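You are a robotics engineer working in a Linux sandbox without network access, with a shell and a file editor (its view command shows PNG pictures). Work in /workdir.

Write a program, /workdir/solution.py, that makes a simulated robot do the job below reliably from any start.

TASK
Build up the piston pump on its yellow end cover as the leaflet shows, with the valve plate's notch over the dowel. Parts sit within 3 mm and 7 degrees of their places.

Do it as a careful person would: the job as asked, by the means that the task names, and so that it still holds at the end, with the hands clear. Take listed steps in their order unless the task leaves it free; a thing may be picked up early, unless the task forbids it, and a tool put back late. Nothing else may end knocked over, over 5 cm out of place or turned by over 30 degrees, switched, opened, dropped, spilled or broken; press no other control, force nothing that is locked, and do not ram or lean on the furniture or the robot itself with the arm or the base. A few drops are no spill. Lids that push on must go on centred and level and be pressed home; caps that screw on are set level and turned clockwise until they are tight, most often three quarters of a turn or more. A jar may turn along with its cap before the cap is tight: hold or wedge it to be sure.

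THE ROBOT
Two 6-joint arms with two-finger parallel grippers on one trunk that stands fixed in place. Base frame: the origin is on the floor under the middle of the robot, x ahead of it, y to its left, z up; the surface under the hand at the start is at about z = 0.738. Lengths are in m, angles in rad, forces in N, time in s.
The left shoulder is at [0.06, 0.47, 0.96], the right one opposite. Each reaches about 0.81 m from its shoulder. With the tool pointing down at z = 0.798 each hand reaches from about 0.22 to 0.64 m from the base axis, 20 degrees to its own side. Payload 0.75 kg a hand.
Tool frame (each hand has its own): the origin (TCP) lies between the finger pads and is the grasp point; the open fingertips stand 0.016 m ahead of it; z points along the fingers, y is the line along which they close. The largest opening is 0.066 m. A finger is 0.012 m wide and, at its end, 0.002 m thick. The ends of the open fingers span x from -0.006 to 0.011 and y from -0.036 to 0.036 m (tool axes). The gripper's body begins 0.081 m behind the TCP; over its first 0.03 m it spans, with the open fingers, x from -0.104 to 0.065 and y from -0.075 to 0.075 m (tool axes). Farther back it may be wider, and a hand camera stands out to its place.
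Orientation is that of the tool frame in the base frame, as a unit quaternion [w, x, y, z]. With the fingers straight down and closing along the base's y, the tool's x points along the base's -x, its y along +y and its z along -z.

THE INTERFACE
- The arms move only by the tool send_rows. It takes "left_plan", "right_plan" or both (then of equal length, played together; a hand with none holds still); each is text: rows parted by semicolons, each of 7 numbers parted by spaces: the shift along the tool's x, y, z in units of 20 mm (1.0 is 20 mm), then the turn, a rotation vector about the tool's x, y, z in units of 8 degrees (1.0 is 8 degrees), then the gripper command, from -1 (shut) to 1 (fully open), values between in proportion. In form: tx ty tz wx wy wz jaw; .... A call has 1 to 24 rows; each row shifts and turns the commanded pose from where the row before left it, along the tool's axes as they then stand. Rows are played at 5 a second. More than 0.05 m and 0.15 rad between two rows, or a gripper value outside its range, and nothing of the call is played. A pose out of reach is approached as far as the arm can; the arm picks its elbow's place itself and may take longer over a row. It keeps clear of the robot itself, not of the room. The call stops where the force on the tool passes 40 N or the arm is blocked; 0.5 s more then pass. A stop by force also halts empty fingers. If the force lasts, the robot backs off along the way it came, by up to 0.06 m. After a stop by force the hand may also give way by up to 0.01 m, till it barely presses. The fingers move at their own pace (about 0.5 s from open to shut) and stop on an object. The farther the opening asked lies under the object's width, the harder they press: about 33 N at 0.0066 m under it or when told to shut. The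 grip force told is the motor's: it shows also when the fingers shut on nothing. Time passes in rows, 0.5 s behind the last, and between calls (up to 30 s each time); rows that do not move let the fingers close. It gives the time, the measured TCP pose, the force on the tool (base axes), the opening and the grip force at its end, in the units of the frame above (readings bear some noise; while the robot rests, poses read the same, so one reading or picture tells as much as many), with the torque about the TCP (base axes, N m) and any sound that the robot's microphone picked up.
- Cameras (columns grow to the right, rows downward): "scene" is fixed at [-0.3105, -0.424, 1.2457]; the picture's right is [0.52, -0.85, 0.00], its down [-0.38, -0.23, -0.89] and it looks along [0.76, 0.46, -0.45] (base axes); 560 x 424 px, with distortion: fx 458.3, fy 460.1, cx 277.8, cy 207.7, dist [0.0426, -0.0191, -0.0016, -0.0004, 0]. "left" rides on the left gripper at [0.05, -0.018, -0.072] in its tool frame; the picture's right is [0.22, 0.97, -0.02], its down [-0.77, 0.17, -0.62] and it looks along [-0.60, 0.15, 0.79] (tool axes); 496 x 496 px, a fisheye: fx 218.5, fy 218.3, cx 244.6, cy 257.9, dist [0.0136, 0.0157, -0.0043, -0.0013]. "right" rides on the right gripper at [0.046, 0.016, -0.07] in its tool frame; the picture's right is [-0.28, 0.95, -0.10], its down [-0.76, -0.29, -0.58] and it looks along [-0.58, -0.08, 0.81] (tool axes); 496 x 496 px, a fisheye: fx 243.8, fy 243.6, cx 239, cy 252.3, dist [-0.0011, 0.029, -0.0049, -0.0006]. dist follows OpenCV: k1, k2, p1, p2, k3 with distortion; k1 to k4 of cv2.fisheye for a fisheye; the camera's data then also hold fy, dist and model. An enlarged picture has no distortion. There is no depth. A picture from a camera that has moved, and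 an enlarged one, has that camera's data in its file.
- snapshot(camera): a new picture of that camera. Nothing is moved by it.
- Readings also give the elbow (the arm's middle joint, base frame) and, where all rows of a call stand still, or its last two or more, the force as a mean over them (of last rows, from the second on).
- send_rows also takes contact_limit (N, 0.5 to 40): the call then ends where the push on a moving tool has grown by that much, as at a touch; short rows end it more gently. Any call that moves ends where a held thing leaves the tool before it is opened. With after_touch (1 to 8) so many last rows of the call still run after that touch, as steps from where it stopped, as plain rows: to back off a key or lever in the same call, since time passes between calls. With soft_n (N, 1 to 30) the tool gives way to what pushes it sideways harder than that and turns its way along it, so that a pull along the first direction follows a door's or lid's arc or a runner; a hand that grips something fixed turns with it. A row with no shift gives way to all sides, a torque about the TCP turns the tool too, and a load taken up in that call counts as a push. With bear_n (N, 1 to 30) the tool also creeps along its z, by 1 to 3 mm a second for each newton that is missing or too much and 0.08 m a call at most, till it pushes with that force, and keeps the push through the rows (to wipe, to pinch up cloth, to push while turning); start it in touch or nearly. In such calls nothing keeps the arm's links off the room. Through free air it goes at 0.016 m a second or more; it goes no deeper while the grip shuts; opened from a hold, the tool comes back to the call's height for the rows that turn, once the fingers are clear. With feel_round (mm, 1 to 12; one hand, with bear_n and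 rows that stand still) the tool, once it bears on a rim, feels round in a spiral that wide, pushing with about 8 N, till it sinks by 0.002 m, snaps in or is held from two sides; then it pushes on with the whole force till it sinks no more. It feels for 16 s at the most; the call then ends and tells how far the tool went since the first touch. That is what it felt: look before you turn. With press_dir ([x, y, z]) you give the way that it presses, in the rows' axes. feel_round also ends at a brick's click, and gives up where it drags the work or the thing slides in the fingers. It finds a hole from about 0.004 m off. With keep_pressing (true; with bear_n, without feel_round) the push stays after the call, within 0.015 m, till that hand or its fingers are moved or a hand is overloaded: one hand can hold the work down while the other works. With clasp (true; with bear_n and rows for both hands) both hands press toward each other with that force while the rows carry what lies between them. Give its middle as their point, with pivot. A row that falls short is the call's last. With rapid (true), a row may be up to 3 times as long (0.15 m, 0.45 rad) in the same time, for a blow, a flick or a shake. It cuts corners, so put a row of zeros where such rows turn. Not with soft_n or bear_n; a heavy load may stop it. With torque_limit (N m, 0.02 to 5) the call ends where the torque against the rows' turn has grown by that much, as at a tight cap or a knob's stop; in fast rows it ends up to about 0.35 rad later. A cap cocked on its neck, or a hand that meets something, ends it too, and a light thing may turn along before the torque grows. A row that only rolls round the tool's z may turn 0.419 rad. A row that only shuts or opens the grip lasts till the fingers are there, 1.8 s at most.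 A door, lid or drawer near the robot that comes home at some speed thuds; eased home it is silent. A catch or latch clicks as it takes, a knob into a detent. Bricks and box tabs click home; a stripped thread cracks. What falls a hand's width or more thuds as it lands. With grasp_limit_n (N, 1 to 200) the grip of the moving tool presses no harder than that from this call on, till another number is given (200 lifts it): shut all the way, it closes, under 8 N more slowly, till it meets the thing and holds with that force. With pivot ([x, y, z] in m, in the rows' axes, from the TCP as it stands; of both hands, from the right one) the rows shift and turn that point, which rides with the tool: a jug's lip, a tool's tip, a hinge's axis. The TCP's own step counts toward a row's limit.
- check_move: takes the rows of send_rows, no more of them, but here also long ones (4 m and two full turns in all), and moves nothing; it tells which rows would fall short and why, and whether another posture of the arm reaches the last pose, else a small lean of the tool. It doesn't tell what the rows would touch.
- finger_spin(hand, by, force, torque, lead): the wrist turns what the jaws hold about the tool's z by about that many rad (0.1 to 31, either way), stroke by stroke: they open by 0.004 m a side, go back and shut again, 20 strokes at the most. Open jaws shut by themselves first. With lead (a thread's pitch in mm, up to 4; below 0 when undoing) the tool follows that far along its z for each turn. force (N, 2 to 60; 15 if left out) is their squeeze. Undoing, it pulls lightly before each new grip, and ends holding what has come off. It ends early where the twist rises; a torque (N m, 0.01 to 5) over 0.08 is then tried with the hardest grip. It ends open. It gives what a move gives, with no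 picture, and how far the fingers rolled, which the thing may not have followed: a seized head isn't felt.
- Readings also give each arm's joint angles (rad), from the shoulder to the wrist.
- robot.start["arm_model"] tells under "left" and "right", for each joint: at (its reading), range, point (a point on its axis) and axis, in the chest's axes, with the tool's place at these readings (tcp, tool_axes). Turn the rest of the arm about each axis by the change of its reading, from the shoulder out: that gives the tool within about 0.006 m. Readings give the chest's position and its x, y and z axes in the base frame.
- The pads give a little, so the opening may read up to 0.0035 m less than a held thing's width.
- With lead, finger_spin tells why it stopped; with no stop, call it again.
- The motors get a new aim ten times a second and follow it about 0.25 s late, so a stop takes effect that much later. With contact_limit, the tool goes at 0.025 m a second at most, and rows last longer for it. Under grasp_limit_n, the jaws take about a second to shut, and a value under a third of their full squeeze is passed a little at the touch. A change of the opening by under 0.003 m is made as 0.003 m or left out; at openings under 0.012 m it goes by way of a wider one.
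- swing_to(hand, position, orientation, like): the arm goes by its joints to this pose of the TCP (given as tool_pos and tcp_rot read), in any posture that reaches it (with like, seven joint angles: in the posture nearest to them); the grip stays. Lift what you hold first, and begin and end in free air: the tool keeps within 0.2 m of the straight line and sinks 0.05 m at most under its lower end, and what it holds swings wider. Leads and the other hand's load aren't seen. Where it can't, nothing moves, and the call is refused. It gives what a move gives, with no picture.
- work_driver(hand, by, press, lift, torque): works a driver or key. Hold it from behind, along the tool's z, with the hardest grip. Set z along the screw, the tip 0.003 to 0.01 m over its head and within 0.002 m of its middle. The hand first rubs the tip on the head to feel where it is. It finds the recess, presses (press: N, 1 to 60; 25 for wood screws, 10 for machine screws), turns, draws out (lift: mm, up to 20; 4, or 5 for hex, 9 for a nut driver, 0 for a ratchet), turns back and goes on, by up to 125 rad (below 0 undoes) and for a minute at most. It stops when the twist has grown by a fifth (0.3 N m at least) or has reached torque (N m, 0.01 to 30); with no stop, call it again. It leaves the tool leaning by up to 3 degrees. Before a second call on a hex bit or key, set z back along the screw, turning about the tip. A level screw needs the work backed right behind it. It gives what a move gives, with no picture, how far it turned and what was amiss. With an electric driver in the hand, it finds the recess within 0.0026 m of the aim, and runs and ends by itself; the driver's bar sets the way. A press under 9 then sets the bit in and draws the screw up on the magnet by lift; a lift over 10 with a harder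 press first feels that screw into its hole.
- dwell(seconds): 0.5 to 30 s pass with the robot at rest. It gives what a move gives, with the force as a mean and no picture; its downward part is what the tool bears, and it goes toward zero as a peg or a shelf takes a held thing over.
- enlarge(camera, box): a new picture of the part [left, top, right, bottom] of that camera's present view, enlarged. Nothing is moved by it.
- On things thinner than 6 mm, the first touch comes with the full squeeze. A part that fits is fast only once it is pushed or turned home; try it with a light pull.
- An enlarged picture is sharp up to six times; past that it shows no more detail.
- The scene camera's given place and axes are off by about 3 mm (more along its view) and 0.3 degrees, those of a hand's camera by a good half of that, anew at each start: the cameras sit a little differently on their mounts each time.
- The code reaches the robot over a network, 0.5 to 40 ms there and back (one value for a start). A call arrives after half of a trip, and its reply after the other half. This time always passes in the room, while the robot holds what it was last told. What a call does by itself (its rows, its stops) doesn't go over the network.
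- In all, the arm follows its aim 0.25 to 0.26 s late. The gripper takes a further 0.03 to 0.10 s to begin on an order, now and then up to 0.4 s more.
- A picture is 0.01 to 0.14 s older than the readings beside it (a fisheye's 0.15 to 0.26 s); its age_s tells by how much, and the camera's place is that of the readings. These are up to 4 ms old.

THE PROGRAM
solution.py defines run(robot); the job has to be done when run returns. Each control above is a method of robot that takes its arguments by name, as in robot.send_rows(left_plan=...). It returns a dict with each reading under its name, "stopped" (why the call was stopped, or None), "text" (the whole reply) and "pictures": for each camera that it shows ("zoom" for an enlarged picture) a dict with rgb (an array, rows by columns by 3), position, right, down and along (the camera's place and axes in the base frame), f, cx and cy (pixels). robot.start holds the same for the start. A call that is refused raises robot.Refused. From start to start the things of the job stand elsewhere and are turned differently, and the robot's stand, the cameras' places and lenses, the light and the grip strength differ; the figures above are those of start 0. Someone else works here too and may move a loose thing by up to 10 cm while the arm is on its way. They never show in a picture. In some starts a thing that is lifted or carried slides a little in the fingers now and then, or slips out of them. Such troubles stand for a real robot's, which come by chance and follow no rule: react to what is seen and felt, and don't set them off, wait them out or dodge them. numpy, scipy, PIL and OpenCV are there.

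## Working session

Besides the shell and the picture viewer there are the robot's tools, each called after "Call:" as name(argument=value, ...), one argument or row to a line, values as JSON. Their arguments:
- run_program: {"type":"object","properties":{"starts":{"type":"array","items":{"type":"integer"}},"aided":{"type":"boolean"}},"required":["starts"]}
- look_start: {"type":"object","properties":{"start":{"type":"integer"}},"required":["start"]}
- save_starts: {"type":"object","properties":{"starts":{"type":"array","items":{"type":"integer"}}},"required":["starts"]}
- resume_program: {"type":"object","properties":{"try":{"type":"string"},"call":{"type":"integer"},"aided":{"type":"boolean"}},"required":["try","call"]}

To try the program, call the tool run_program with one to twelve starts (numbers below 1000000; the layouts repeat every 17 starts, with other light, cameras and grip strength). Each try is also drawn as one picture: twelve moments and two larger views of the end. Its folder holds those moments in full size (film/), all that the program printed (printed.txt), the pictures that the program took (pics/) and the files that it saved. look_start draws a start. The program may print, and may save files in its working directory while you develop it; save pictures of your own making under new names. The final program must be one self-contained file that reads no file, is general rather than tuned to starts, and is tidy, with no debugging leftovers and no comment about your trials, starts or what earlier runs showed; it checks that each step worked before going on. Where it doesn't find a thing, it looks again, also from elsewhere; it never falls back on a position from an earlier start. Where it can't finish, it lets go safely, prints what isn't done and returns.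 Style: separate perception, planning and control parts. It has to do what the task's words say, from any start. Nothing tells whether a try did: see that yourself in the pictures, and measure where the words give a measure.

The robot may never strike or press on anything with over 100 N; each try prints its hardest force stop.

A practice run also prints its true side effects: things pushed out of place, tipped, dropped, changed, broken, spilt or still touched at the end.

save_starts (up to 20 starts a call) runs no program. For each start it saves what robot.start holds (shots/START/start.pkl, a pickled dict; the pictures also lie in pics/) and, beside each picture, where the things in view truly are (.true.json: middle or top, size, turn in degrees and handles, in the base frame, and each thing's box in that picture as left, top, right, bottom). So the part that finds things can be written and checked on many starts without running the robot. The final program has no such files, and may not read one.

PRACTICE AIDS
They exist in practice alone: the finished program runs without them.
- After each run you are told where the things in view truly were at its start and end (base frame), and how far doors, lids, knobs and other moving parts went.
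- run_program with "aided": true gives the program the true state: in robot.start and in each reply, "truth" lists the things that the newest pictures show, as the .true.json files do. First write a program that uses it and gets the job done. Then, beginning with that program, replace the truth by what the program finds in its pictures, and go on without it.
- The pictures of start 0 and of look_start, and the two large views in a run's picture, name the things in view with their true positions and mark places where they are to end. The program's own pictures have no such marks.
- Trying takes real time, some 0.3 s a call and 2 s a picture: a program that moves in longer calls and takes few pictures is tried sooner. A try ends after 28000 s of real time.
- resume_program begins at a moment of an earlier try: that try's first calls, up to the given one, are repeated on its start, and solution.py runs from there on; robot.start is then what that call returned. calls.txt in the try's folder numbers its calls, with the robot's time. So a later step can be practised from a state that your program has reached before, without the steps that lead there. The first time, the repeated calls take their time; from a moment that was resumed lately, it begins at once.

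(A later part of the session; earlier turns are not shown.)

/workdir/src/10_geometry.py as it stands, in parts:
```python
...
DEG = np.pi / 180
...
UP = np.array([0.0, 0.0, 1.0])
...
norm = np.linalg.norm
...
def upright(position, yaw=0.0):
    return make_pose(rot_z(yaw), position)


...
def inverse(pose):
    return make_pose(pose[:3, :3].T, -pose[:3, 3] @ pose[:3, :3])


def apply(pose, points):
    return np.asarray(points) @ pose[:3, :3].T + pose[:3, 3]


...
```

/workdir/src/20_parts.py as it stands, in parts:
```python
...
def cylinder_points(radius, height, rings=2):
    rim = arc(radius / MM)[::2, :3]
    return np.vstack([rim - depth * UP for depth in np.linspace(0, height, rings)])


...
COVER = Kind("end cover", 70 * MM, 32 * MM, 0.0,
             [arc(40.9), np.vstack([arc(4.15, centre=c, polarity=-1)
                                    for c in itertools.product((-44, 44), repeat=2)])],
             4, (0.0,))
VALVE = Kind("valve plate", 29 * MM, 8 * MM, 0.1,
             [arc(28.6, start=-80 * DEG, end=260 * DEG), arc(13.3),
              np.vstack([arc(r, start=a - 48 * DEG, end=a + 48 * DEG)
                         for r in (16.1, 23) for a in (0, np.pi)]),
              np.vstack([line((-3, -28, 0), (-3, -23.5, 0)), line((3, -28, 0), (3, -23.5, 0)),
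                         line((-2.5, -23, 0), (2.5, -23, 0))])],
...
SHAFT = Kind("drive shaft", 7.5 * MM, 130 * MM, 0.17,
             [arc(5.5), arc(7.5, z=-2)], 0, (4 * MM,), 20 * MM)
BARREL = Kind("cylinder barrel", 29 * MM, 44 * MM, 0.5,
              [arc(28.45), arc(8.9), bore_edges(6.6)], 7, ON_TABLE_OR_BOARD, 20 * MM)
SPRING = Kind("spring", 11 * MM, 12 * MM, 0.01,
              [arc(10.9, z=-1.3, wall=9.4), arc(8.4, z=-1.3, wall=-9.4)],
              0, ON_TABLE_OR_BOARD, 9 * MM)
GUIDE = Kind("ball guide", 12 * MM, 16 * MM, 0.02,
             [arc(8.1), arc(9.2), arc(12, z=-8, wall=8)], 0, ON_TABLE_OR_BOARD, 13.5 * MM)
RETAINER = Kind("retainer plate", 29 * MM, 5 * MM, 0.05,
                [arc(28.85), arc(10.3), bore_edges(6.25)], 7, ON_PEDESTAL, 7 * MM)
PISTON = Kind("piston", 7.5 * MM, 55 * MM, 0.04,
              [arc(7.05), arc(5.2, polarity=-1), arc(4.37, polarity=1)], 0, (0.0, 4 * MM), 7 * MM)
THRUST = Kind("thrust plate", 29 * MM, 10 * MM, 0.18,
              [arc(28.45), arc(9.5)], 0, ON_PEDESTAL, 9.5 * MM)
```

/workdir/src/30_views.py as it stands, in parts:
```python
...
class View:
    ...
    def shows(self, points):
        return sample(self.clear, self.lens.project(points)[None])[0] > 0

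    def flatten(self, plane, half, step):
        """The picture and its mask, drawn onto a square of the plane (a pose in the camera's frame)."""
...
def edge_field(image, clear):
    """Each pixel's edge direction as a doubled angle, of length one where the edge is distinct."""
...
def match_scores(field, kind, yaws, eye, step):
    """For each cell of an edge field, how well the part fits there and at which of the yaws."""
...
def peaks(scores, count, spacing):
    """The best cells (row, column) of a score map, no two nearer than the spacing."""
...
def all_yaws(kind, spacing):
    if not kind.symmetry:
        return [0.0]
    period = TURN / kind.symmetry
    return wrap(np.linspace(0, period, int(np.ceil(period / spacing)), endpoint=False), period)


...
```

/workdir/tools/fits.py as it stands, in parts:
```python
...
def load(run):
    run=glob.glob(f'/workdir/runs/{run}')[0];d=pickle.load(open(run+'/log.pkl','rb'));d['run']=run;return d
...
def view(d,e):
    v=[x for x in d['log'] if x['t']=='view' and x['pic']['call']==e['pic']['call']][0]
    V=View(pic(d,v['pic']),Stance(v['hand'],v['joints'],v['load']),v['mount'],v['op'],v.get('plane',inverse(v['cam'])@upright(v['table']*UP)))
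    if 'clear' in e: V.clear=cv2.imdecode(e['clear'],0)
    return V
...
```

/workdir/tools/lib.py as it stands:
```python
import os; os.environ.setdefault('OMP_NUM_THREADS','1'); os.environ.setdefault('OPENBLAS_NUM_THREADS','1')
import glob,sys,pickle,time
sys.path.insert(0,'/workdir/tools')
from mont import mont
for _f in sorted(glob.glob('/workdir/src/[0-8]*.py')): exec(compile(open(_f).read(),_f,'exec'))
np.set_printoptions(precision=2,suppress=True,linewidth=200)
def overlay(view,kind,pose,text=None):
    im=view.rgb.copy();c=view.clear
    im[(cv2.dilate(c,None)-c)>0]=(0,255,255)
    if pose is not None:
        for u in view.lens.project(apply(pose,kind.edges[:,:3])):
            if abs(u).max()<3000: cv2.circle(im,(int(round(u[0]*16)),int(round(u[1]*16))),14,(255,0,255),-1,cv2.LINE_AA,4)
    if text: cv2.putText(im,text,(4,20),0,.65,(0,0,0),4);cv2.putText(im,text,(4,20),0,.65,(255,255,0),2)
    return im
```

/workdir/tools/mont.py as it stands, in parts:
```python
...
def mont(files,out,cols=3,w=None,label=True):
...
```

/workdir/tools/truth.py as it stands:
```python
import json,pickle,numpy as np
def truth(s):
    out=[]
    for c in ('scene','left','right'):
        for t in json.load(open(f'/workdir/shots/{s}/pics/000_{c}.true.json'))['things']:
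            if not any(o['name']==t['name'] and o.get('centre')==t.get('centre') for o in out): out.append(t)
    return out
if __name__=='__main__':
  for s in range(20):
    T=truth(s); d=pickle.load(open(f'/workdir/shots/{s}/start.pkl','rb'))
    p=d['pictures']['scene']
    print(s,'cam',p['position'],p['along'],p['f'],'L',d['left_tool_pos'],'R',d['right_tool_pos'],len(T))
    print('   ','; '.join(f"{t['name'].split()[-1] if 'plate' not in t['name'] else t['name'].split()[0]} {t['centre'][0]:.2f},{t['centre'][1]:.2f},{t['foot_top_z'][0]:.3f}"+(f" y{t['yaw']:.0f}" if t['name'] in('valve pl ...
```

Call:
run_program(
  starts=[10,3,8,0],
  aided=true,
)

```text
start 10: the program ran to its end; ended at 118 s after 93 calls; force stops 0; side effects: none; picture: runs/012_start10/film.png
truly, at the start (base frame, m): valve plate middle [0.421, 0.117, 0.762], turned -126.0 degrees; cylinder barrel middle [0.51, 0.175, 0.771], turned -136.0 degrees; barrel spring middle [0.26, 0.115, 0.746], turned 5.0 degrees; ball guide middle [0.485, 0.323, 0.757], turned -91.0 degrees; retainer plate middle [0.394, 0.201, 0.76], turned 88.0 degrees; drive shaft middle [0.483, -0.364, 0.809], turned 89.0 degrees; thrust plate middle [0.368, 0.285, 0.763], turned 46.0 degrees; pump piston middle [0.322, -0.054, 0.767], turned -8.0 degrees; pump piston middle [0.334, -0.238, 0.767], turned -27.0 degrees; pump piston middle [0.333, -0.352, 0.767], turned 163.0 degrees; pump piston middle [0.478, -0.458, 0.767], turned 119.0 degrees; pump piston middle [0.523, -0.142, 0.767], turned -19.0 degrees; pump piston middle [0.427, -0.188, 0.767], turned -143.0 degrees; pump piston middle [0.615, -0.281, 0.767], turned -168.0 degrees; parts board middle [0.441, 0.215, 0.75], turned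 -73.0 degrees; pump end cover middle [0.466, -0.056, 0.759], turned -72.0 degrees
truly, at the end (base frame, m): valve plate middle [0.427, 0.039, 0.744], turned -105.0 degrees; cylinder barrel middle [0.51, 0.175, 0.771], turned -136.0 degrees; barrel spring middle [0.26, 0.115, 0.746], turned 5.0 degrees; ball guide middle [0.485, 0.323, 0.757], turned -91.0 degrees; retainer plate middle [0.394, 0.201, 0.76], turned 88.0 degrees; drive shaft middle [0.483, -0.364, 0.809], turned 89.0 degrees; thrust plate middle [0.368, 0.285, 0.763], turned 46.0 degrees; pump piston middle [0.322, -0.054, 0.767], turned -8.0 degrees; pump piston middle [0.334, -0.238, 0.767], turned -27.0 degrees; pump piston middle [0.333, -0.352, 0.767], turned 163.0 degrees; pump piston middle [0.478, -0.458, 0.767], turned 119.0 degrees; pump piston middle [0.523, -0.142, 0.767], turned -19.0 degrees; pump piston middle [0.427, -0.188, 0.767], turned -143.0 degrees; pump piston middle [0.615, -0.281, 0.767], turned -168.0 degrees; pump end cover middle [0.466, -0.056, 0.759], turned -72.0 degrees; parts board middle [0.441, 0.215, 0.75], turned -73.0 degrees
    self._send(aims)
    ~~~~~~~~~~^^^^^^
  File "solution.py", line 1485, in f
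    r=old(*a,**k)
  File "solution.py", line 1122, in _send
    raise Stopped(reply["stopped"])
<run_path>.Stopped: stopped in row 12 (left hand): the held thing left the tool; the commanded pose is now the measured one

start 3: the program ran to its end; ended at 499 s after 406 calls; force stops 0; side effects: none; picture: runs/012_start3/film.png
truly, at the start (base frame, m): valve plate middle [0.409, 0.213, 0.767], turned 133.0 degrees; cylinder barrel middle [0.534, 0.191, 0.776], turned 143.0 degrees; barrel spring middle [0.335, 0.102, 0.751], turned -169.0 degrees; ball guide middle [0.558, 0.344, 0.762], turned -39.0 degrees; retainer plate middle [0.422, 0.299, 0.766], turned 62.0 degrees; drive shaft middle [0.445, -0.307, 0.814], turned -83.0 degrees; thrust plate middle [0.437, 0.386, 0.768], turned -44.0 degrees; pump piston middle [0.321, -0.093, 0.773], turned 8.0 degrees; pump piston middle [0.411, -0.215, 0.777], turned -136.0 degrees; pump piston middle [0.332, -0.216, 0.773], turned 153.0 degrees; pump piston middle [0.531, -0.364, 0.773], turned -16.0 degrees; pump piston middle [0.552, -0.014, 0.773], turned -3.0 degrees; pump piston middle [0.573, -0.14, 0.773], turned -121.0 degrees; pump piston middle [0.55, -0.233, 0.773], turned 113.0 degrees; pump end cover middle [0.449, 0.012, 0.764], turned -74.0 degrees; parts board middle [0.47, 0.292, 0.756], turned -99.0 degrees
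truly, at the end (base frame, m): valve plate middle [0.45, 0.011, 0.781], turned -74.0 degrees; cylinder barrel middle [0.45, 0.012, 0.807], turned 123.0 degrees; barrel spring middle [0.449, 0.011, 0.835], turned 178.0 degrees; ball guide middle [0.45, 0.012, 0.849], turned -77.0 degrees; retainer plate middle [0.45, 0.012, 0.854], turned 19.0 degrees; drive shaft middle [0.45, 0.011, 0.82], turned -53.0 degrees; thrust plate middle [0.438, 0.386, 0.768], turned -45.0 degrees; pump piston middle [0.445, 0.026, 0.874], turned 22.0 degrees; pump piston middle [0.411, -0.216, 0.777], turned -136.0 degrees; pump piston middle [0.332, -0.216, 0.773], turned 153.0 degrees; pump piston middle [0.531, -0.364, 0.773], turned -16.0 degrees; pump piston middle [0.552, -0.014, 0.773], turned -3.0 degrees; pump piston middle [0.573, -0.14, 0.773], turned -121.0 degrees; pump piston middle [0.55, -0.233, 0.773], turned 113.0 degrees; pump end cover middle [0.449, 0.012, 0.764], turned -74.0 degrees; piston block middle [0.431, -0.241, 0.76], turned -100.0 degrees
ify(self.arms[plan.hand], thing, plan)
    ~~~~~~~~~~~^^^^^^^^^^^^^^^^^^^^^^^^^^^^^^^^^^^
  File "solution.py", line 1485, in f
    r=old(*a,**k)
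  File "solution.py", line 1450, in verify
    raise Failed(f"the {thing.kind.name} is not on its seat")
<run_path>.Failed: the piston is not on its seat

start 8: the program ran to its end; ended at 215 s after 164 calls; force stops 0; side effects: none; picture: runs/012_start8/film.png
truly, at the start (base frame, m): valve plate middle [0.318, 0.069, 0.758], turned 165.0 degrees; cylinder barrel middle [0.295, 0.353, 0.758], turned -167.0 degrees; barrel spring middle [0.337, 0.129, 0.751], turned -56.0 degrees; ball guide middle [0.583, 0.195, 0.744], turned -78.0 degrees; retainer plate middle [0.281, 0.148, 0.756], turned 120.0 degrees; drive shaft middle [0.709, -0.261, 0.805], turned 48.0 degrees; thrust plate middle [0.246, 0.229, 0.759], turned 142.0 degrees; pump piston middle [0.555, -0.328, 0.763], turned -10.0 degrees; pump piston middle [0.541, -0.245, 0.763], turned -139.0 degrees; pump piston middle [0.596, -0.403, 0.763], turned 15.0 degrees; pump piston middle [0.719, -0.377, 0.763], turned -145.0 degrees; pump piston middle [0.643, 0.007, 0.763], turned 97.0 degrees; pump piston middle [0.658, -0.194, 0.767], turned -132.0 degrees; pump piston middle [0.612, -0.367, 0.763], turned 118.0 degrees; parts board middle [0.326, 0.169, 0.746], turned -66.0 degrees; pump end cover middle [0.558, -0.027, 0.755], turned -58.0 degrees
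truly, at the end (base frame, m): valve plate middle [0.558, -0.027, 0.772], turned -58.0 degrees; cylinder barrel middle [0.342, 0.386, 0.758], turned -166.0 degrees; barrel spring middle [0.337, 0.129, 0.751], turned -56.0 degrees; ball guide middle [0.583, 0.195, 0.744], turned -78.0 degrees; retainer plate middle [0.281, 0.148, 0.756], turned 120.0 degrees; drive shaft middle [0.558, -0.027, 0.811], turned 74.0 degrees; thrust plate middle [0.246, 0.229, 0.759], turned 142.0 degrees; pump piston middle [0.555, -0.328, 0.763], turned -10.0 degrees; pump piston middle [0.541, -0.245, 0.763], turned -139.0 degrees; pump piston middle [0.596, -0.403, 0.763], turned 15.0 degrees; pump piston middle [0.719, -0.377, 0.763], turned -145.0 degrees; pump piston middle [0.643, 0.007, 0.763], turned 97.0 degrees; pump piston middle [0.657, -0.194, 0.767], turned -132.0 degrees; pump piston middle [0.612, -0.367, 0.763], turned 118.0 degrees; parts board middle [0.326, 0.169, 0.746], turned -66.0 degrees; piston block middle [0.65, -0.226, 0.751], turned -53.0 degrees
0, in assemble
    self.pick(thing, plan)
    ~~~~~~~~~^^^^^^^^^^^^^
  File "solution.py", line 1485, in f
    r=old(*a,**k)
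  File "solution.py", line 1338, in pick
    raise Failed(f"the {thing.kind.name} is no longer where it was")
<run_path>.Failed: the cylinder barrel is no longer where it was

start 0: the program ran to its end; ended at 228 s after 172 calls; force stops 1, the hardest at 40 N; side effects: us pump barrel is still touched; picture: runs/012_start0/film.png
truly, at the start (base frame, m): valve plate middle [0.4, 0.194, 0.759], turned 22.0 degrees; cylinder barrel middle [0.671, 0.183, 0.759], turned -27.0 degrees; barrel spring middle [0.501, 0.265, 0.752], turned 157.0 degrees; ball guide middle [0.595, 0.38, 0.745], turned 25.0 degrees; retainer plate middle [0.38, 0.108, 0.758], turned 76.0 degrees; drive shaft middle [0.417, -0.388, 0.806], turned -79.0 degrees; thrust plate middle [0.421, 0.279, 0.76], turned -1.0 degrees; pump piston middle [0.282, -0.06, 0.765], turned -112.0 degrees; pump piston middle [0.252, -0.28, 0.765], turned -88.0 degrees; pump piston middle [0.362, -0.353, 0.769], turned -48.0 degrees; pump piston middle [0.263, -0.355, 0.765], turned -37.0 degrees; pump piston middle [0.536, -0.181, 0.765], turned -76.0 degrees; pump piston middle [0.397, -0.164, 0.765], turned -95.0 degrees; pump piston middle [0.411, -0.347, 0.769], turned 35.0 degrees; parts board middle [0.447, 0.183, 0.748], turned -104.0 degrees; pump end cover middle [0.456, -0.071, 0.757], turned -120.0 degrees
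truly, at the end (base frame, m): valve plate middle [0.456, -0.071, 0.773], turned -121.0 degrees; cylinder barrel middle [0.662, 0.186, 0.761], turned -27.0 degrees; barrel spring middle [0.501, 0.265, 0.752], turned 157.0 degrees; ball guide middle [0.595, 0.38, 0.745], turned 25.0 degrees; retainer plate middle [0.38, 0.108, 0.758], turned 76.0 degrees; drive shaft middle [0.456, -0.071, 0.812], turned -48.0 degrees; thrust plate middle [0.421, 0.279, 0.76], turned -1.0 degrees; pump piston middle [0.282, -0.06, 0.765], turned -112.0 degrees; pump piston middle [0.252, -0.28, 0.765], turned -88.0 degrees; pump piston middle [0.36, -0.353, 0.769], turned -48.0 degrees; pump piston middle [0.263, -0.355, 0.765], turned -37.0 degrees; pump piston middle [0.536, -0.181, 0.765], turned -76.0 degrees; pump piston middle [0.397, -0.164, 0.765], turned -95.0 degrees; pump piston middle [0.41, -0.347, 0.769], turned 34.0 degrees; parts board middle [0.447, 0.183, 0.748], turned -104.0 degrees; piston block middle [0.383, -0.329, 0.752], turned -83.0 degrees
n.py", line 1485, in f
    r=old(*a,**k)
  File "solution.py", line 1122, in _send
    raise Stopped(reply["stopped"])
<run_path>.Stopped: stopped in row 11 (left hand): the force on the tool passed its limit at 40 N (the readings are from after the stop); the commanded pose is now the measured one
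```

```bash
cd /workdir && grep -A60 "PICK valve" runs/012_start10/trace.txt | cut -c1-130 | head -22; echo; grep -B8 -A6 "PICK cyl" runs/012_start0/trace.txt | cut -c1-230; echo; grep -A60 "PICK piston" runs/012_start3/trace.txt | cut -c1-130 | grep -v '^ *[~^F]' | head -48
```

```text
  76   90.8 PICK valve plate [423.41 115.5  764.34] left lean 33 head -121 -> -67 cost 2.04 real 63 cpu 2
  78   99.4     follow [427.94 123.15 798.19] [ 2.05 -0.63  2.62]
  78   99.4     open 66.0 -> 65.9
  80  100.2   fit l valve plate q0.82 [-0.72  2.05 -0.26] [-0.05  0.1  -0.02]
  81  101.9     step [-0.51  0.79 -1.56] [-0.08  0.04  0.17] [-1.  1.  0.] [  0.68  -0.08 -14.51] 0.99
  82  102.8     step [-0.27  0.72 -0.37] [0.03 0.01 0.08] [0. 1. 0.] [-1.11 -0.87 -4.38] 0.21
  83  103.7     step [0.63 0.25 0.65] [ 0.28 -0.   -0.06] [1. 1. 0.] [-1.54 -2.19 -3.34] 0.24
  84  104.9     step [0.82 0.34 0.42] [ 0.33 -0.05 -0.09] [1. 1. 0.] [-0.2  -0.51 -3.61] 0.23
  85  105.8     step [ 0.52  0.38 -0.08] [ 0.28 -0.05 -0.11] [1. 1. 0.] [-0.17 -0.72 -2.19] 0.28
  86  106.7     step [-0.1  -0.33  0.02] [ 0.23 -0.05 -0.02] [1. 0. 0.] [-0.18 -0.58  0.52] 0.27
  87  108.6     open 55.0 -> 57.1
  88  109.8     open 0.0 -> 56.7
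  89  110.9     step [-0.34 -0.53 -2.56] [-0.89  0.04 -0.67] [ 1.  0. -1.] [ 4.86 -3.11 12.83] 1.21
  90  112.2     step [ 0.23  0.24 -2.52] [-0.16 -0.25 -0.12] [-1. -1.  1.] [ 4.45  1.75 15.11] 1.81
  91  113.5     step [ 0.62 -0.09  0.25] [ 0.07 -0.06  0.35] [ 0. -1.  1.] [-0.26 -0.22  8.87] 0.31
  92  114.7     step [-0.01 -0.16  0.14] [-0.05 -0.03  0.17] [ 0. -1.  0.] [0.58 0.11 7.12] 0.32
  93  118.1 REPLY stopped in row 12 (left hand): the held thing left the tool; the commanded pose is now the measured one []
  93  118.1 Traceback (most recent call last):
  File "solution.py", line 1512, in run
    try: _run(_Robot(robot))
         ~~~~^^^^^^^^^^^^^^^
  File "solution.py", line 1459, in run

 146  183.8     open 23.0 -> 23.2
 147  185.1     follow [452.03 -79.7  894.61] [ 0.02  0.53 -0.77]
 148  186.2     follow [452.05 -79.17 908.84] [ 0.64  0.29 -0.44]
 149  187.3     follow [437.17 -74.06 915.72] [ 0.55 -0.38  1.04]
 150  188.4     open 66.0 -> 66.1
 152  189.2   fit r end cover q1.00 [ 0.36 -0.18  0.21] [0.16 0.03 0.02]
 153  189.2   fit r drive shaft q1.00 [-0.05 -0.49 -0.18] [0.08 0.03 0.  ]
 153  189.2 SEATED drive shaft 107.75032959104291 [ -0.08  -0.06 107.75] -46.66510333343852
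 153  189.2 PICK cylinder barrel [668.88 181.51 781.19] left lean 33 head -40 -> -69 cost 0.04 real 153 cpu 5
 155  198.3     follow [ 398.44 -403.13  983.41] [-1.07 -0.84 -1.18]
 157  208.3     follow [662.11 187.26 815.05] [-0.65 -3.4   1.33]
 157  208.3     open 66.0 -> 65.7
 159  209.0   fit l cylinder barrel q0.79 [ 3.36 -0.78 -0.35] [-0.29 -0.07 -0.68]
 160  210.6     step [-1.25 -2.59 -1.08] [-0.77 -0.03 -0.49] [-1.  1. -1.] [  4.06   3.1  -13.75] 0.76
 161  211.7     step [ 0.12 -0.42  0.28] [-0.81  0.02 -0.54] [-1.  1.  0.] [ 1.18  2.62 -4.46] 0.90

 354  434.1 PICK piston [323.64 -93.07 799.54] left lean 27 head -80 -> -64 cost 0.04 real 378 cpu 12
 356  446.8     follow [322.23 -85.12 892.16] [ 2.35  1.24 -1.22]
 357  448.1     follow [322.23 -85.12 847.16] [ 2.69 -0.28  2.96]
 358  449.2     open 28.0 -> 28.0
 360  449.9   fit l piston q0.92 [-0.65  0.6  -1.44] [-0.   -0.01 -0.  ]
 361  452.3     step [0.08 0.57 0.07] [ 0.52  0.21 -0.14] [1. 1. 1.] [ -4.92   0.85 -29.61] 0.62
 362  453.4     step [-0.26 -0.2   0.26] [ 0.54  0.29 -0.17] [1. 1. 1.] [-0.2  -0.34 -5.07] 0.58
 363  454.5     step [-0.46 -0.36  0.99] [ 0.53  0.32 -0.09] [0. 1. 0.] [ 0.35 -0.29 -3.51] 0.56
 364  455.6     step [-0.42 -0.48  1.17] [ 0.55  0.32 -0.08] [0. 1. 0.] [ 0.13 -0.27 -3.4 ] 0.55
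 365  456.6     step [-0.68  0.5  -1.15] [ 0.45 -0.06 -0.11] [0. 1. 0.] [ 0.07 -0.29 -2.48] 0.56
 366  457.5     step [-0.44 -0.01 -1.01] [ 0.5   0.18 -0.15] [0. 0. 0.] [-0.18  0.4  -0.55] 0.50
 367  459.6     open 12.0 -> 14.0
 368  460.7     open 0.0 -> 13.6
 369  462.0     step [-0.32  0.29 -0.29] [-0.07 -0.38  0.05] [ 1. -1. -1.] [ 3.33 -5.65 22.37] 1.61
 370  463.3     step [-0.88  0.39 -1.83] [-0.13 -0.42  0.04] [ 0. -1.  0.] [-0.69  1.    8.31] 0.12
 371  464.6     step [-0.37 -0.03  0.61] [0.02 0.07 0.09] [ 0. -1.  0.] [-0.62  1.57  8.46] 0.12
 372  465.9     step [-0.48 -0.16 -0.51] [0.12 0.34 0.21] [ 0. -1.  0.] [-0.82  1.49  7.73] 0.38
 373  467.1     follow [319.79 -84.65 858.21] [ 1.2   0.42 -0.92]
 374  469.6     follow [430.02  58.16 961.18] [-0.2  -2.05  0.36]
 377  471.0   fit l piston q0.95 [-0.69  0.    1.17] [ 0.04 -0.19 -0.  ]
 378  471.0   fit l end cover q1.00 [-0.25  0.3   0.42] [0.06 0.06 0.01]
 379  471.0   fit l drive shaft q0.89 [-0.31  0.29  0.47] [-0.01 -0.02  0.  ]
 380  471.0   fit l retainer plate q0.58 [0.11 0.27 0.57] [0.09 0.01 1.28]
 381  472.5     follow [442.42  38.77 956.18] [-1.69 -1.42 -0.65]
 382  473.6     step [0.59 0.4  0.92] [-0.37  0.33 -0.07] [-1.  0.  1.] [ 2.76  8.25 -7.9 ] 0.82
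 383  475.1     step [ 0.98 -0.28 -0.61] [-0.02  0.76 -0.34] [1. 1. 1.] [ -4.43  -3.8  -17.65] 0.86
 384  476.5     step [ 0.78 -0.08  0.04] [ 0.04  0.8  -0.43] [1. 1. 1.] [-0.7   0.28 -9.57] 0.83
 385  477.6     step [ 0.51 -0.38  1.78] [-0.05  0.63 -0.5 ] [1. 1. 0.] [ 1.02 -1.76 -2.05] 0.63
 386  478.7     step [-0.34  0.1  -0.58] [-0.2   0.13 -0.49] [0. 1. 0.] [ 1.41 -0.65 -1.6 ] 0.59
 387  479.6     step [-0.93 -0.62 -0.5 ] [-0.26  0.04 -0.42] [0. 1. 0.] [-0.12 -0.86 -1.33] 0.60
 388  480.6     step [-1.52 -0.65 -1.02] [-0.53 -0.12 -0.2 ] [-1.  1.  0.] [ 4.    3.17 -1.62] 0.44
 389  481.5     step [ 0.76 -0.16 -0.5 ] [-0.5  -0.09 -0.25] [-1.  1. -1.] [ 1.96 -0.32  1.76] 0.65
 390  482.4     step [0.85 0.24 0.34] [-0.47 -0.16 -0.2 ] [ 0.  0. -1.] [-0.4   0.11  2.31] 0.67
 391  483.3     step [ 0.16 -0.5   0.04] [-0.26 -0.26  0.09] [1. 0. 0.] [-4.17 -3.46  0.9 ] 0.72
 392  484.2     step [ 0.15 -0.5   0.03] [-0.22 -0.28 -0.01] [ 0.  0. -1.] [-0.04 -0.03  0.8 ] 0.48
 393  485.1     step [-0.1  -0.26 -0.06] [-0.24 -0.34 -0.01] [ 0.  0. -1.] [-0.33  0.04  0.94] 0.45
 394  486.3     step [-0.1  -0.26  2.44] [-0.24 -0.34 -0.01] [ 0.  0. -1.] [0.05 0.07 0.28] 0.44
 395  487.6     step [-1.15  0.69 -1.05] [-0.11 -0.23 -0.18] [0. 0. 1.] [-3.5   3.6  -6.13] 0.16
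 396  488.7     step [-0.32 -0.38  0.83] [-0.02  0.31 -0.36] [0. 0. 1.] [-0.24 -0.29 -6.4 ] 0.29
 397  489.6     step [ 0.72 -1.76  2.26] [ 0.08  0.87 -0.49] [0. 0. 1.] [-0.05  0.65 -5.57] 0.62
 398  490.8     step [ 1.35 -3.26  3.68] [0.1  1.86 0.11] [-1.  1.  1.] [  2.81   4.98 -10.27] 1.12
 399  491.9     step [ 1.37 -3.36  6.23] [0.1  1.04 0.23] [ 1.  1. -1.] [-0.98  2.39 -3.29] 1.59
 400  494.0     open 23.0 -> 23.4
 401  495.6     follow [443.53  35.8  949.85] [-1.49  0.86 -2.69]
 402  496.7     follow [433.97  16.17 919.46] [ 0.24  0.87 -2.46]
 403  497.8     open 66.0 -> 65.8
 405  498.5   fit l end cover q1.00 [ 0.21 -0.14 -0.23] [ 0.03 -0.18  0.05]
 406  498.5   fit l piston q0.08 [ -1.64  -4.6  -10.99] [ 0.  0. -0.]
```

View /workdir/runs/012_start0/film.png

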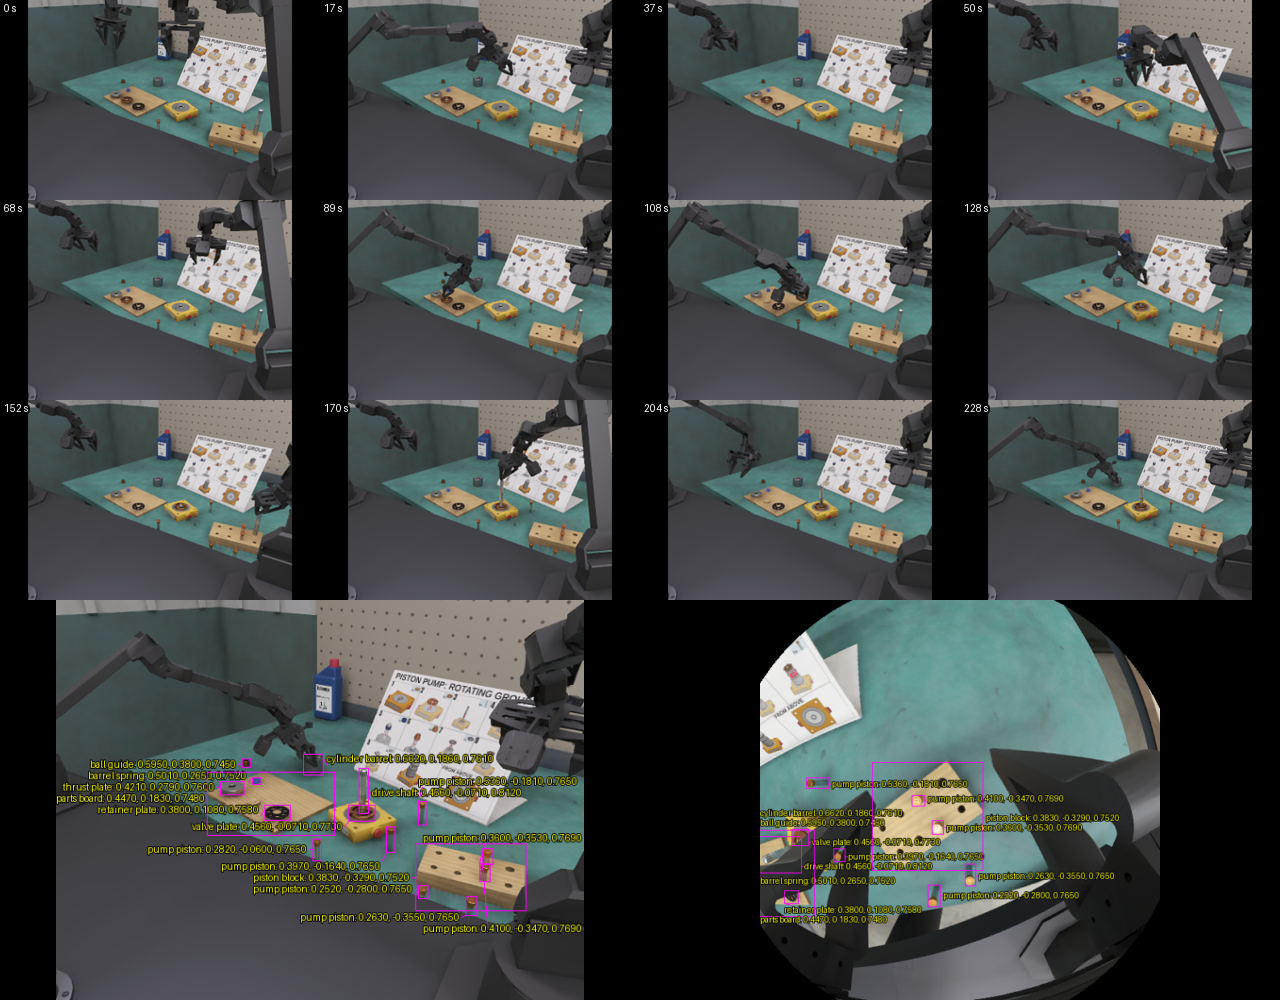

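```bash
cd /workdir && python3 tools/fits.py 012_start3 'c>325' && ls runs/012_start3/ runs/012_start3/film && grep SEATED runs/012_start3/trace.txt; ls runs/012_start3/pics | tail -5; cat runs/012_start3/*.json 2>/dev/null | head -c 600
```

```text
13
runs/012_start3/:
calls.txt
film
film.png
log.pkl
pics
printed.txt
solution.py
trace.txt

runs/012_start3/film:
00_0s.png
01_24s.png
02_47s.png
03_71s.png
04_97s.png
05_127s.png
06_167s.png
07_210s.png
08_260s.png
09_326s.png
10_407s.png
11_499s.png
 108  133.7 SEATED valve plate 7.093139059366593 [ 0.27 -0.14  7.09] -73.86314362672982
 158  196.2 SEATED drive shaft 107.2467109924058 [  0.56   0.37 107.25] -55.645130113688374
 210  262.3 SEATED cylinder barrel 51.341847164033894 [ 0.9   0.28 51.34] 123.59900470640713
 267  334.1 SEATED spring 63.06374905919565 [ 0.2   0.4  63.06] 177.72063561460004
 312  390.0 SEATED ball guide 77.01648054654675 [ 0.69  0.73 77.02] -73.87188204355546
 354  434.1 SEATED retainer plate 76.55894769719029 [ 1.43  0.77 76.56] 20.046003189171927
423_zoom.png
449_zoom.json
449_zoom.png
450_zoom.json
450_zoom.png
```

View /workdir/v/a.png

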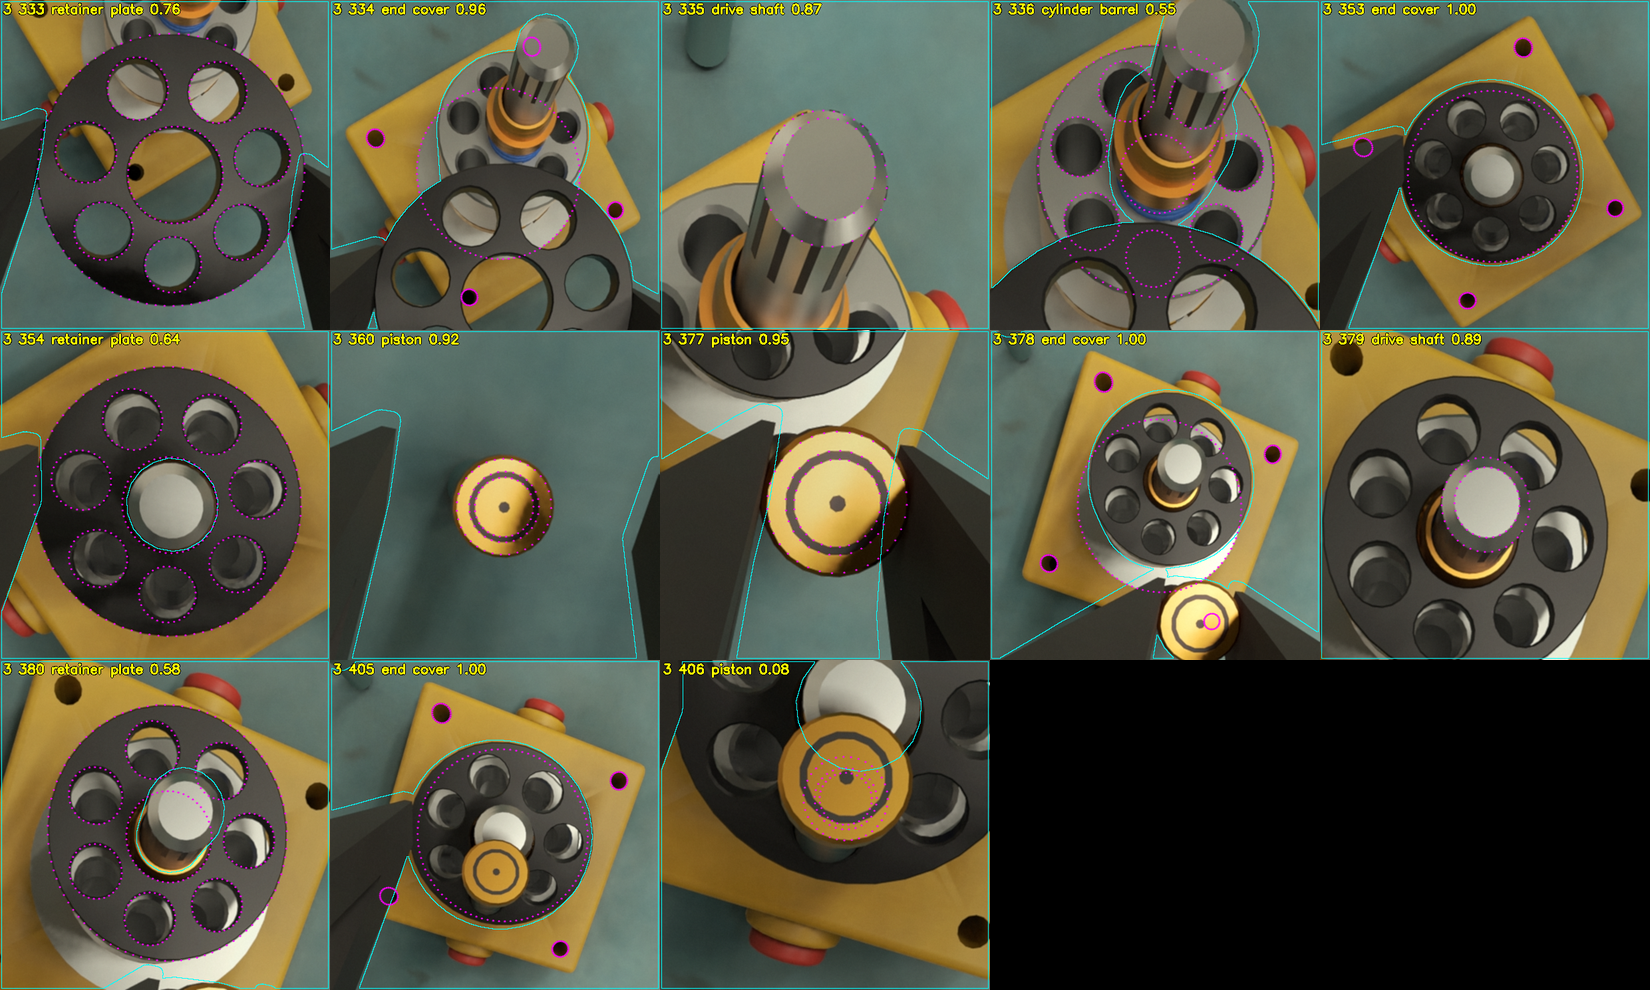

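```bash
cd /workdir && cat > /tmp/b.py <<'E'
import sys,re; sys.path[:0]=['/workdir/tools']
from fits import *
d=load(sys.argv[1]);V=[e for e in d['log'] if e['t']=='view' and e['pic']['cam']!='zoom']
mont([overlay(view(d,e),None,None,'%s %s'%(e['hand'],e['cam'][:3,3])) for e in V],'v/a.png',3)
E
python3 /tmp/b.py 012_start0; python3 - <<'E'
import sys; sys.path[:0]=['/workdir/tools']
from truth import *
import glob
for s in range(17):
    T=truth(s);print(s,[(t['name'],t['centre'],t.get('size'),t.get('yaw')) for t in T if t['name'] not in('pump end cover','valve plate','retainer plate','thrust plate','cylinder barrel','barrel spring','ball guide','drive shaft','pump piston','parts board','piston block')])
E
```

```text
0 []
1 []
2 []
3 []
4 []
5 []
6 []
7 []
8 []
9 []
10 []
11 []
12 []
13 []
14 []
15 []
16 []
```

View /workdir/v/a.png

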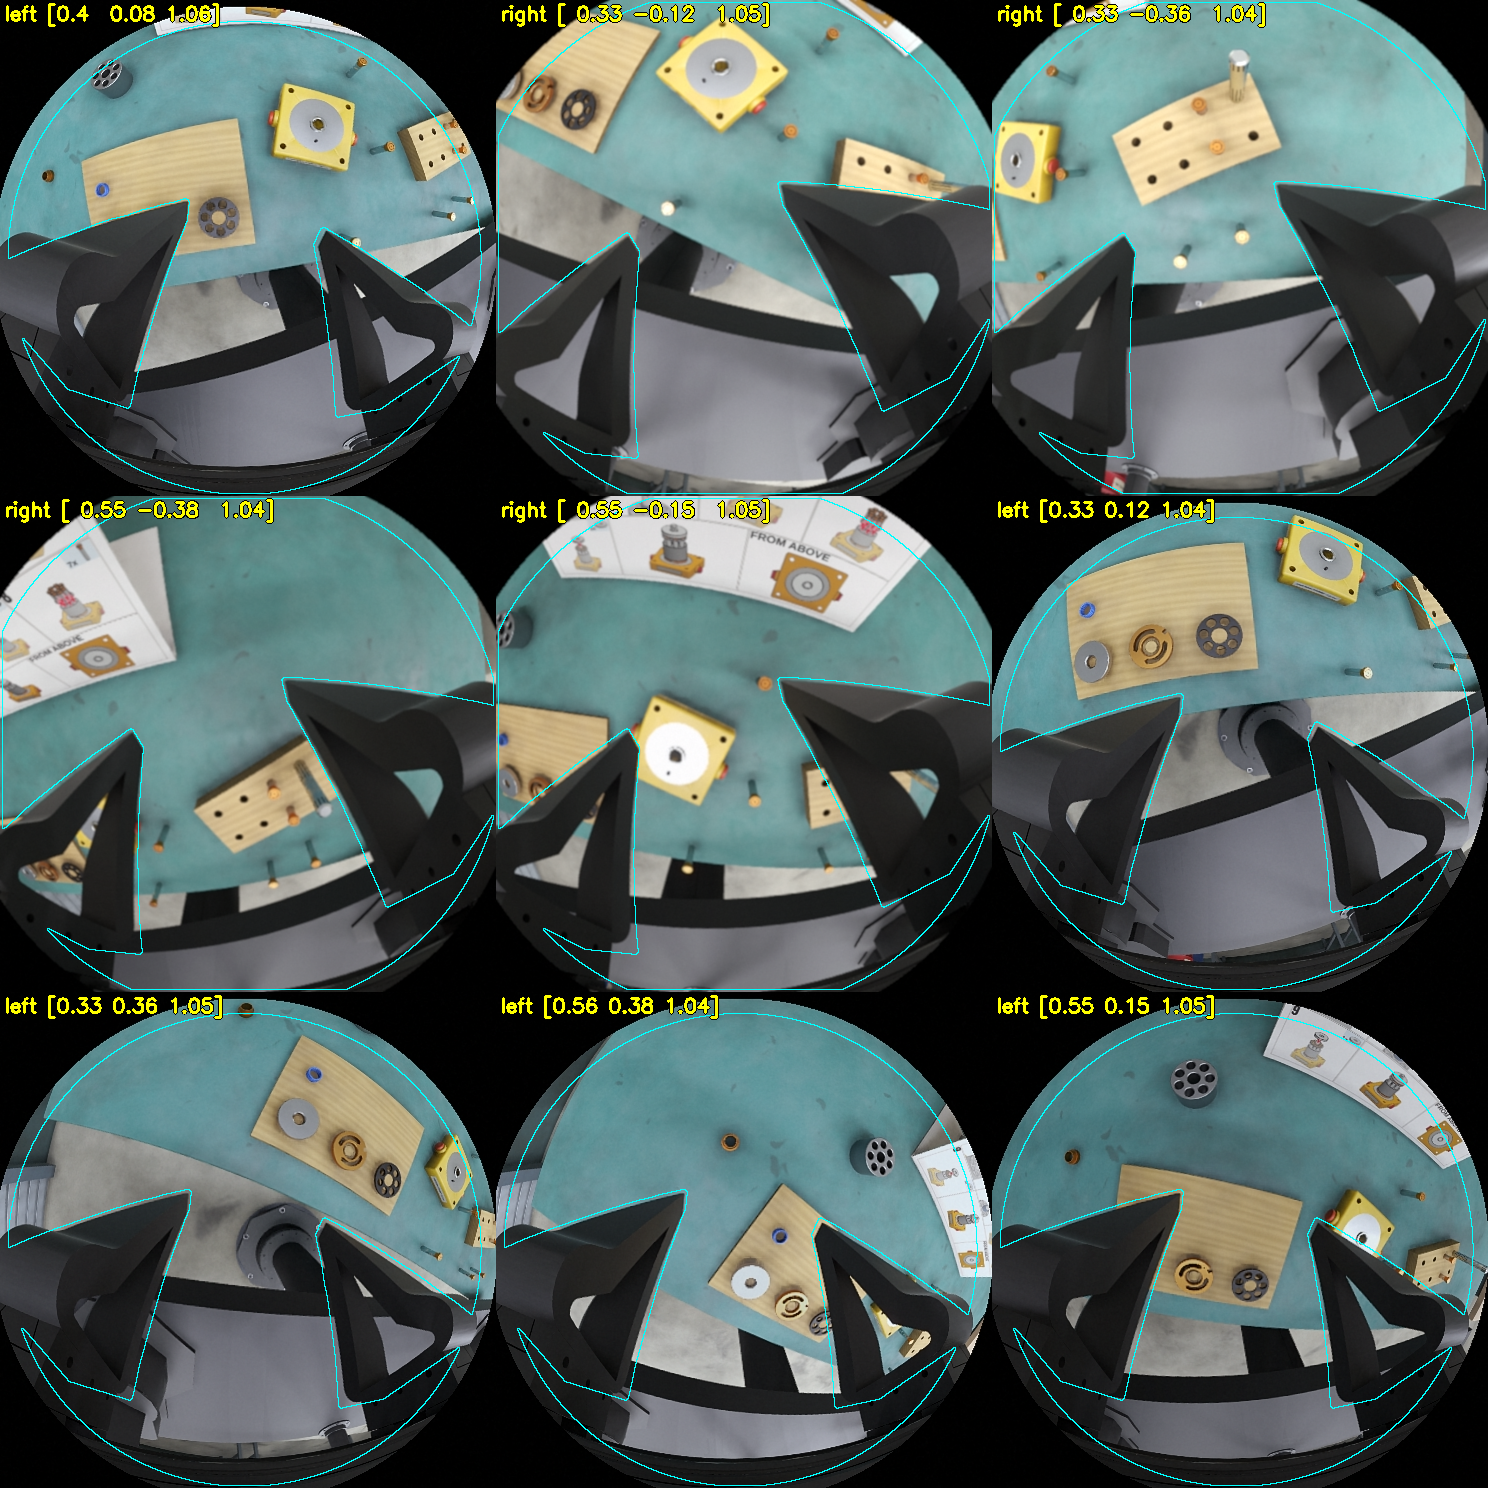

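```bash
cd /workdir && python3 - <<'E'
import sys; sys.path[:0]=['/workdir/tools']
from fits import *
for s in(0,3,8,10):
    d=load(f'012_start{s}');T=d['truth'];print(s,[t for t in T if t['name'] not in('valve plate','retainer plate','thrust plate','cylinder barrel','barrel spring','ball guide','drive shaft','pump piston','parts board')])
E
```

```text
0 [{'name': 'leaflet', 'centre': [0.757, -0.14, 0.87], 'size': [0.42, 0.193, 0.265], 'yaw': -108.0, 'tilt': 0, 'foot_top_z': [0.737, 1.003]}, {'name': 'pump end cover', 'centre': [0.456, -0.071, 0.757], 'size': [0.136, 0.112, 0.038], 'yaw': -120.0, 'tilt': 0, 'foot_top_z': [0.737, 0.776]}, {'name': 'piston block', 'centre': [0.383, -0.329, 0.752], 'size': [0.176, 0.096, 0.03], 'yaw': -83.0, 'tilt': 0, 'foot_top_z': [0.737, 0.767]}]
3 [{'name': 'leaflet', 'centre': [0.743, 0.073, 0.878], 'size': [0.42, 0.193, 0.265], 'yaw': -92.0, 'tilt': 0, 'foot_top_z': [0.745, 1.01]}, {'name': 'pump end cover', 'centre': [0.449, 0.012, 0.764], 'size': [0.136, 0.112, 0.038], 'yaw': -74.0, 'tilt': 0, 'foot_top_z': [0.745, 0.784]}, {'name': 'piston block', 'centre': [0.431, -0.241, 0.76], 'size': [0.176, 0.096, 0.03], 'yaw': -100.0, 'tilt': 0, 'foot_top_z': [0.745, 0.775]}]
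8 [{'name': 'leaflet', 'centre': [0.823, 0.163, 0.869], 'size': [0.42, 0.193, 0.265], 'yaw': -49.0, 'tilt': 0, 'foot_top_z': [0.736, 1.001]}, {'name': 'pump end cover', 'centre': [0.558, -0.027, 0.755], 'size': [0.136, 0.112, 0.038], 'yaw': -58.0, 'tilt': 0, 'foot_top_z': [0.736, 0.774]}, {'name': 'piston block', 'centre': [0.65, -0.226, 0.751], 'size': [0.176, 0.096, 0.03], 'yaw': -53.0, 'tilt': 0, 'foot_top_z': [0.736, 0.766]}]
10 [{'name': 'leaflet', 'centre': [0.748, -0.076, 0.873], 'size': [0.42, 0.193, 0.265], 'yaw': -84.0, 'tilt': 0, 'foot_top_z': [0.74, 1.005]}, {'name': 'piston block', 'centre': [0.45, -0.305, 0.755], 'size': [0.176, 0.096, 0.03], 'yaw': -82.0, 'tilt': 0, 'foot_top_z': [0.74, 0.77]}, {'name': 'pump end cover', 'centre': [0.466, -0.056, 0.759], 'size': [0.136, 0.112, 0.038], 'yaw': -72.0, 'tilt': 0, 'foot_top_z': [0.74, 0.778]}]
```

```bash
cd /workdir && cat > exp/prop.py <<'E'
import sys,re; sys.path[:0]=['/workdir/tools']
from fits import *
KN={'pump end cover':COVER,'valve plate':VALVE,'retainer plate':RETAINER,'thrust plate':THRUST,'cylinder barrel':BARREL,'barrel spring':SPRING,'ball guide':GUIDE,'drive shaft':SHAFT,'pump piston':PISTON}
R={k:[] for k in KN.values()};C={k:[] for k in KN.values()};t0=time.time()
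for s in(0,3,8,10):
    d=load(f'012_start{s}');T=[e for e in d['log'] if e['t']=='truth'][0]['truth'];T=[(KN[t['name']],np.array([*t['centre'][:2],t['foot_top_z'][0]+KN[t['name']].height])) for t in T if t['name'] in KN]
    off=d['things'][0][1][:3,3]-[p for k,p in T if k is COVER][0]
    for e in [e for e in d['log'] if e['t']=='view' and e['pic']['cam']!='zoom'][1:]:
        v=view(d,e);cam=e['cam']
        for k in R:
            z=e['table']+np.mean(k.supports)+k.height;h=cam[2,3]-z;step=max(k.radius/24,h/300);plane=upright([*cam[:2,3],z]);loc=inverse(cam)@plane
            im,cl=v.flatten(loc,.85*h+k.radius,step);sc,_=match_scores(edge_field(im,cl),k,all_yaws(k,15*DEG),h*UP,step);n=len(sc)//2
            P=[(apply(plane,[(c-n)*step,(r-n)*step,0]),sc[r,c]) for r,c in peaks(sc,40,k.radius/step)]
            false=[s_ for p,s_ in P if not any(kk is k and norm((q+off-p)[:2])<.012 for kk,q in T)]
            for kk,q in T:
                q=q+off
                if kk is k and norm((q-cam[:3,3])[:2])<.75*h and v.shows(apply(inverse(cam),q+cylinder_points(k.radius,0))).mean()>.9:
                    m=[s_ for p,s_ in P if norm((q-p)[:2])<.012];m=m[0] if m else 0;R[k].append('%.2f/%d'%(m,sum(f>m for f in false)))
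                    C[k].append(cv2.resize(v.flatten(inverse(cam)@upright(q),k.radius*2,k.radius/12)[0],(70,70)).astype(np.uint8))
for k in R: print(k.name,*R[k][:40])
print(time.time()-t0)
mont([im for k in(SPRING,GUIDE,SHAFT,THRUST,PISTON) for im in (C[k]+[C[k][0]*0]*(-len(C[k])%20))[:60]],'v/a.png',20)
E
python3 exp/prop.py
```

```text
end cover 0.68/0 0.64/0 0.60/0 0.60/0 0.61/0
valve plate 0.78/0 0.74/0 0.79/0 0.70/0 0.83/0 0.82/0 0.65/0 0.91/0 0.79/0 0.85/0
retainer plate 0.73/0 0.69/0 0.69/0 0.69/0 0.72/0 0.61/0 0.70/0 0.68/0 0.66/0
thrust plate 0.74/2 0.74/2 0.91/0 0.73/2 0.95/0 0.63/2 0.93/0
cylinder barrel 0.74/0 0.87/0 0.89/0
spring 0.80/0 0.84/0 0.73/2 0.62/6 0.83/0 0.69/3 0.69/4
ball guide 0.77/1 0.60/2 0.52/10 0.65/0 0.77/1 0.55/4 0.64/2
drive shaft 0.52/2 0.78/0
piston 0.72/2 0.72/2 0.69/5 0.50/7 0.69/5 0.60/6 0.43/11 0.68/2 0.75/1 0.62/10 0.56/12 0.60/6 0.59/6 0.57/6 0.44/14 0.63/6 0.67/4 0.64/4 0.73/8 0.63/6 0.66/6 0.70/6 0.69/6 0.66/6 0.61/6 0.65/6 0.62/6 0.68/1 0.69/7 0.68/7 0.69/7 0.70/7 0.62/7 0.66/6 0.72/2 0.72/2 0.66/4 0.65/5
26.984344005584717
```

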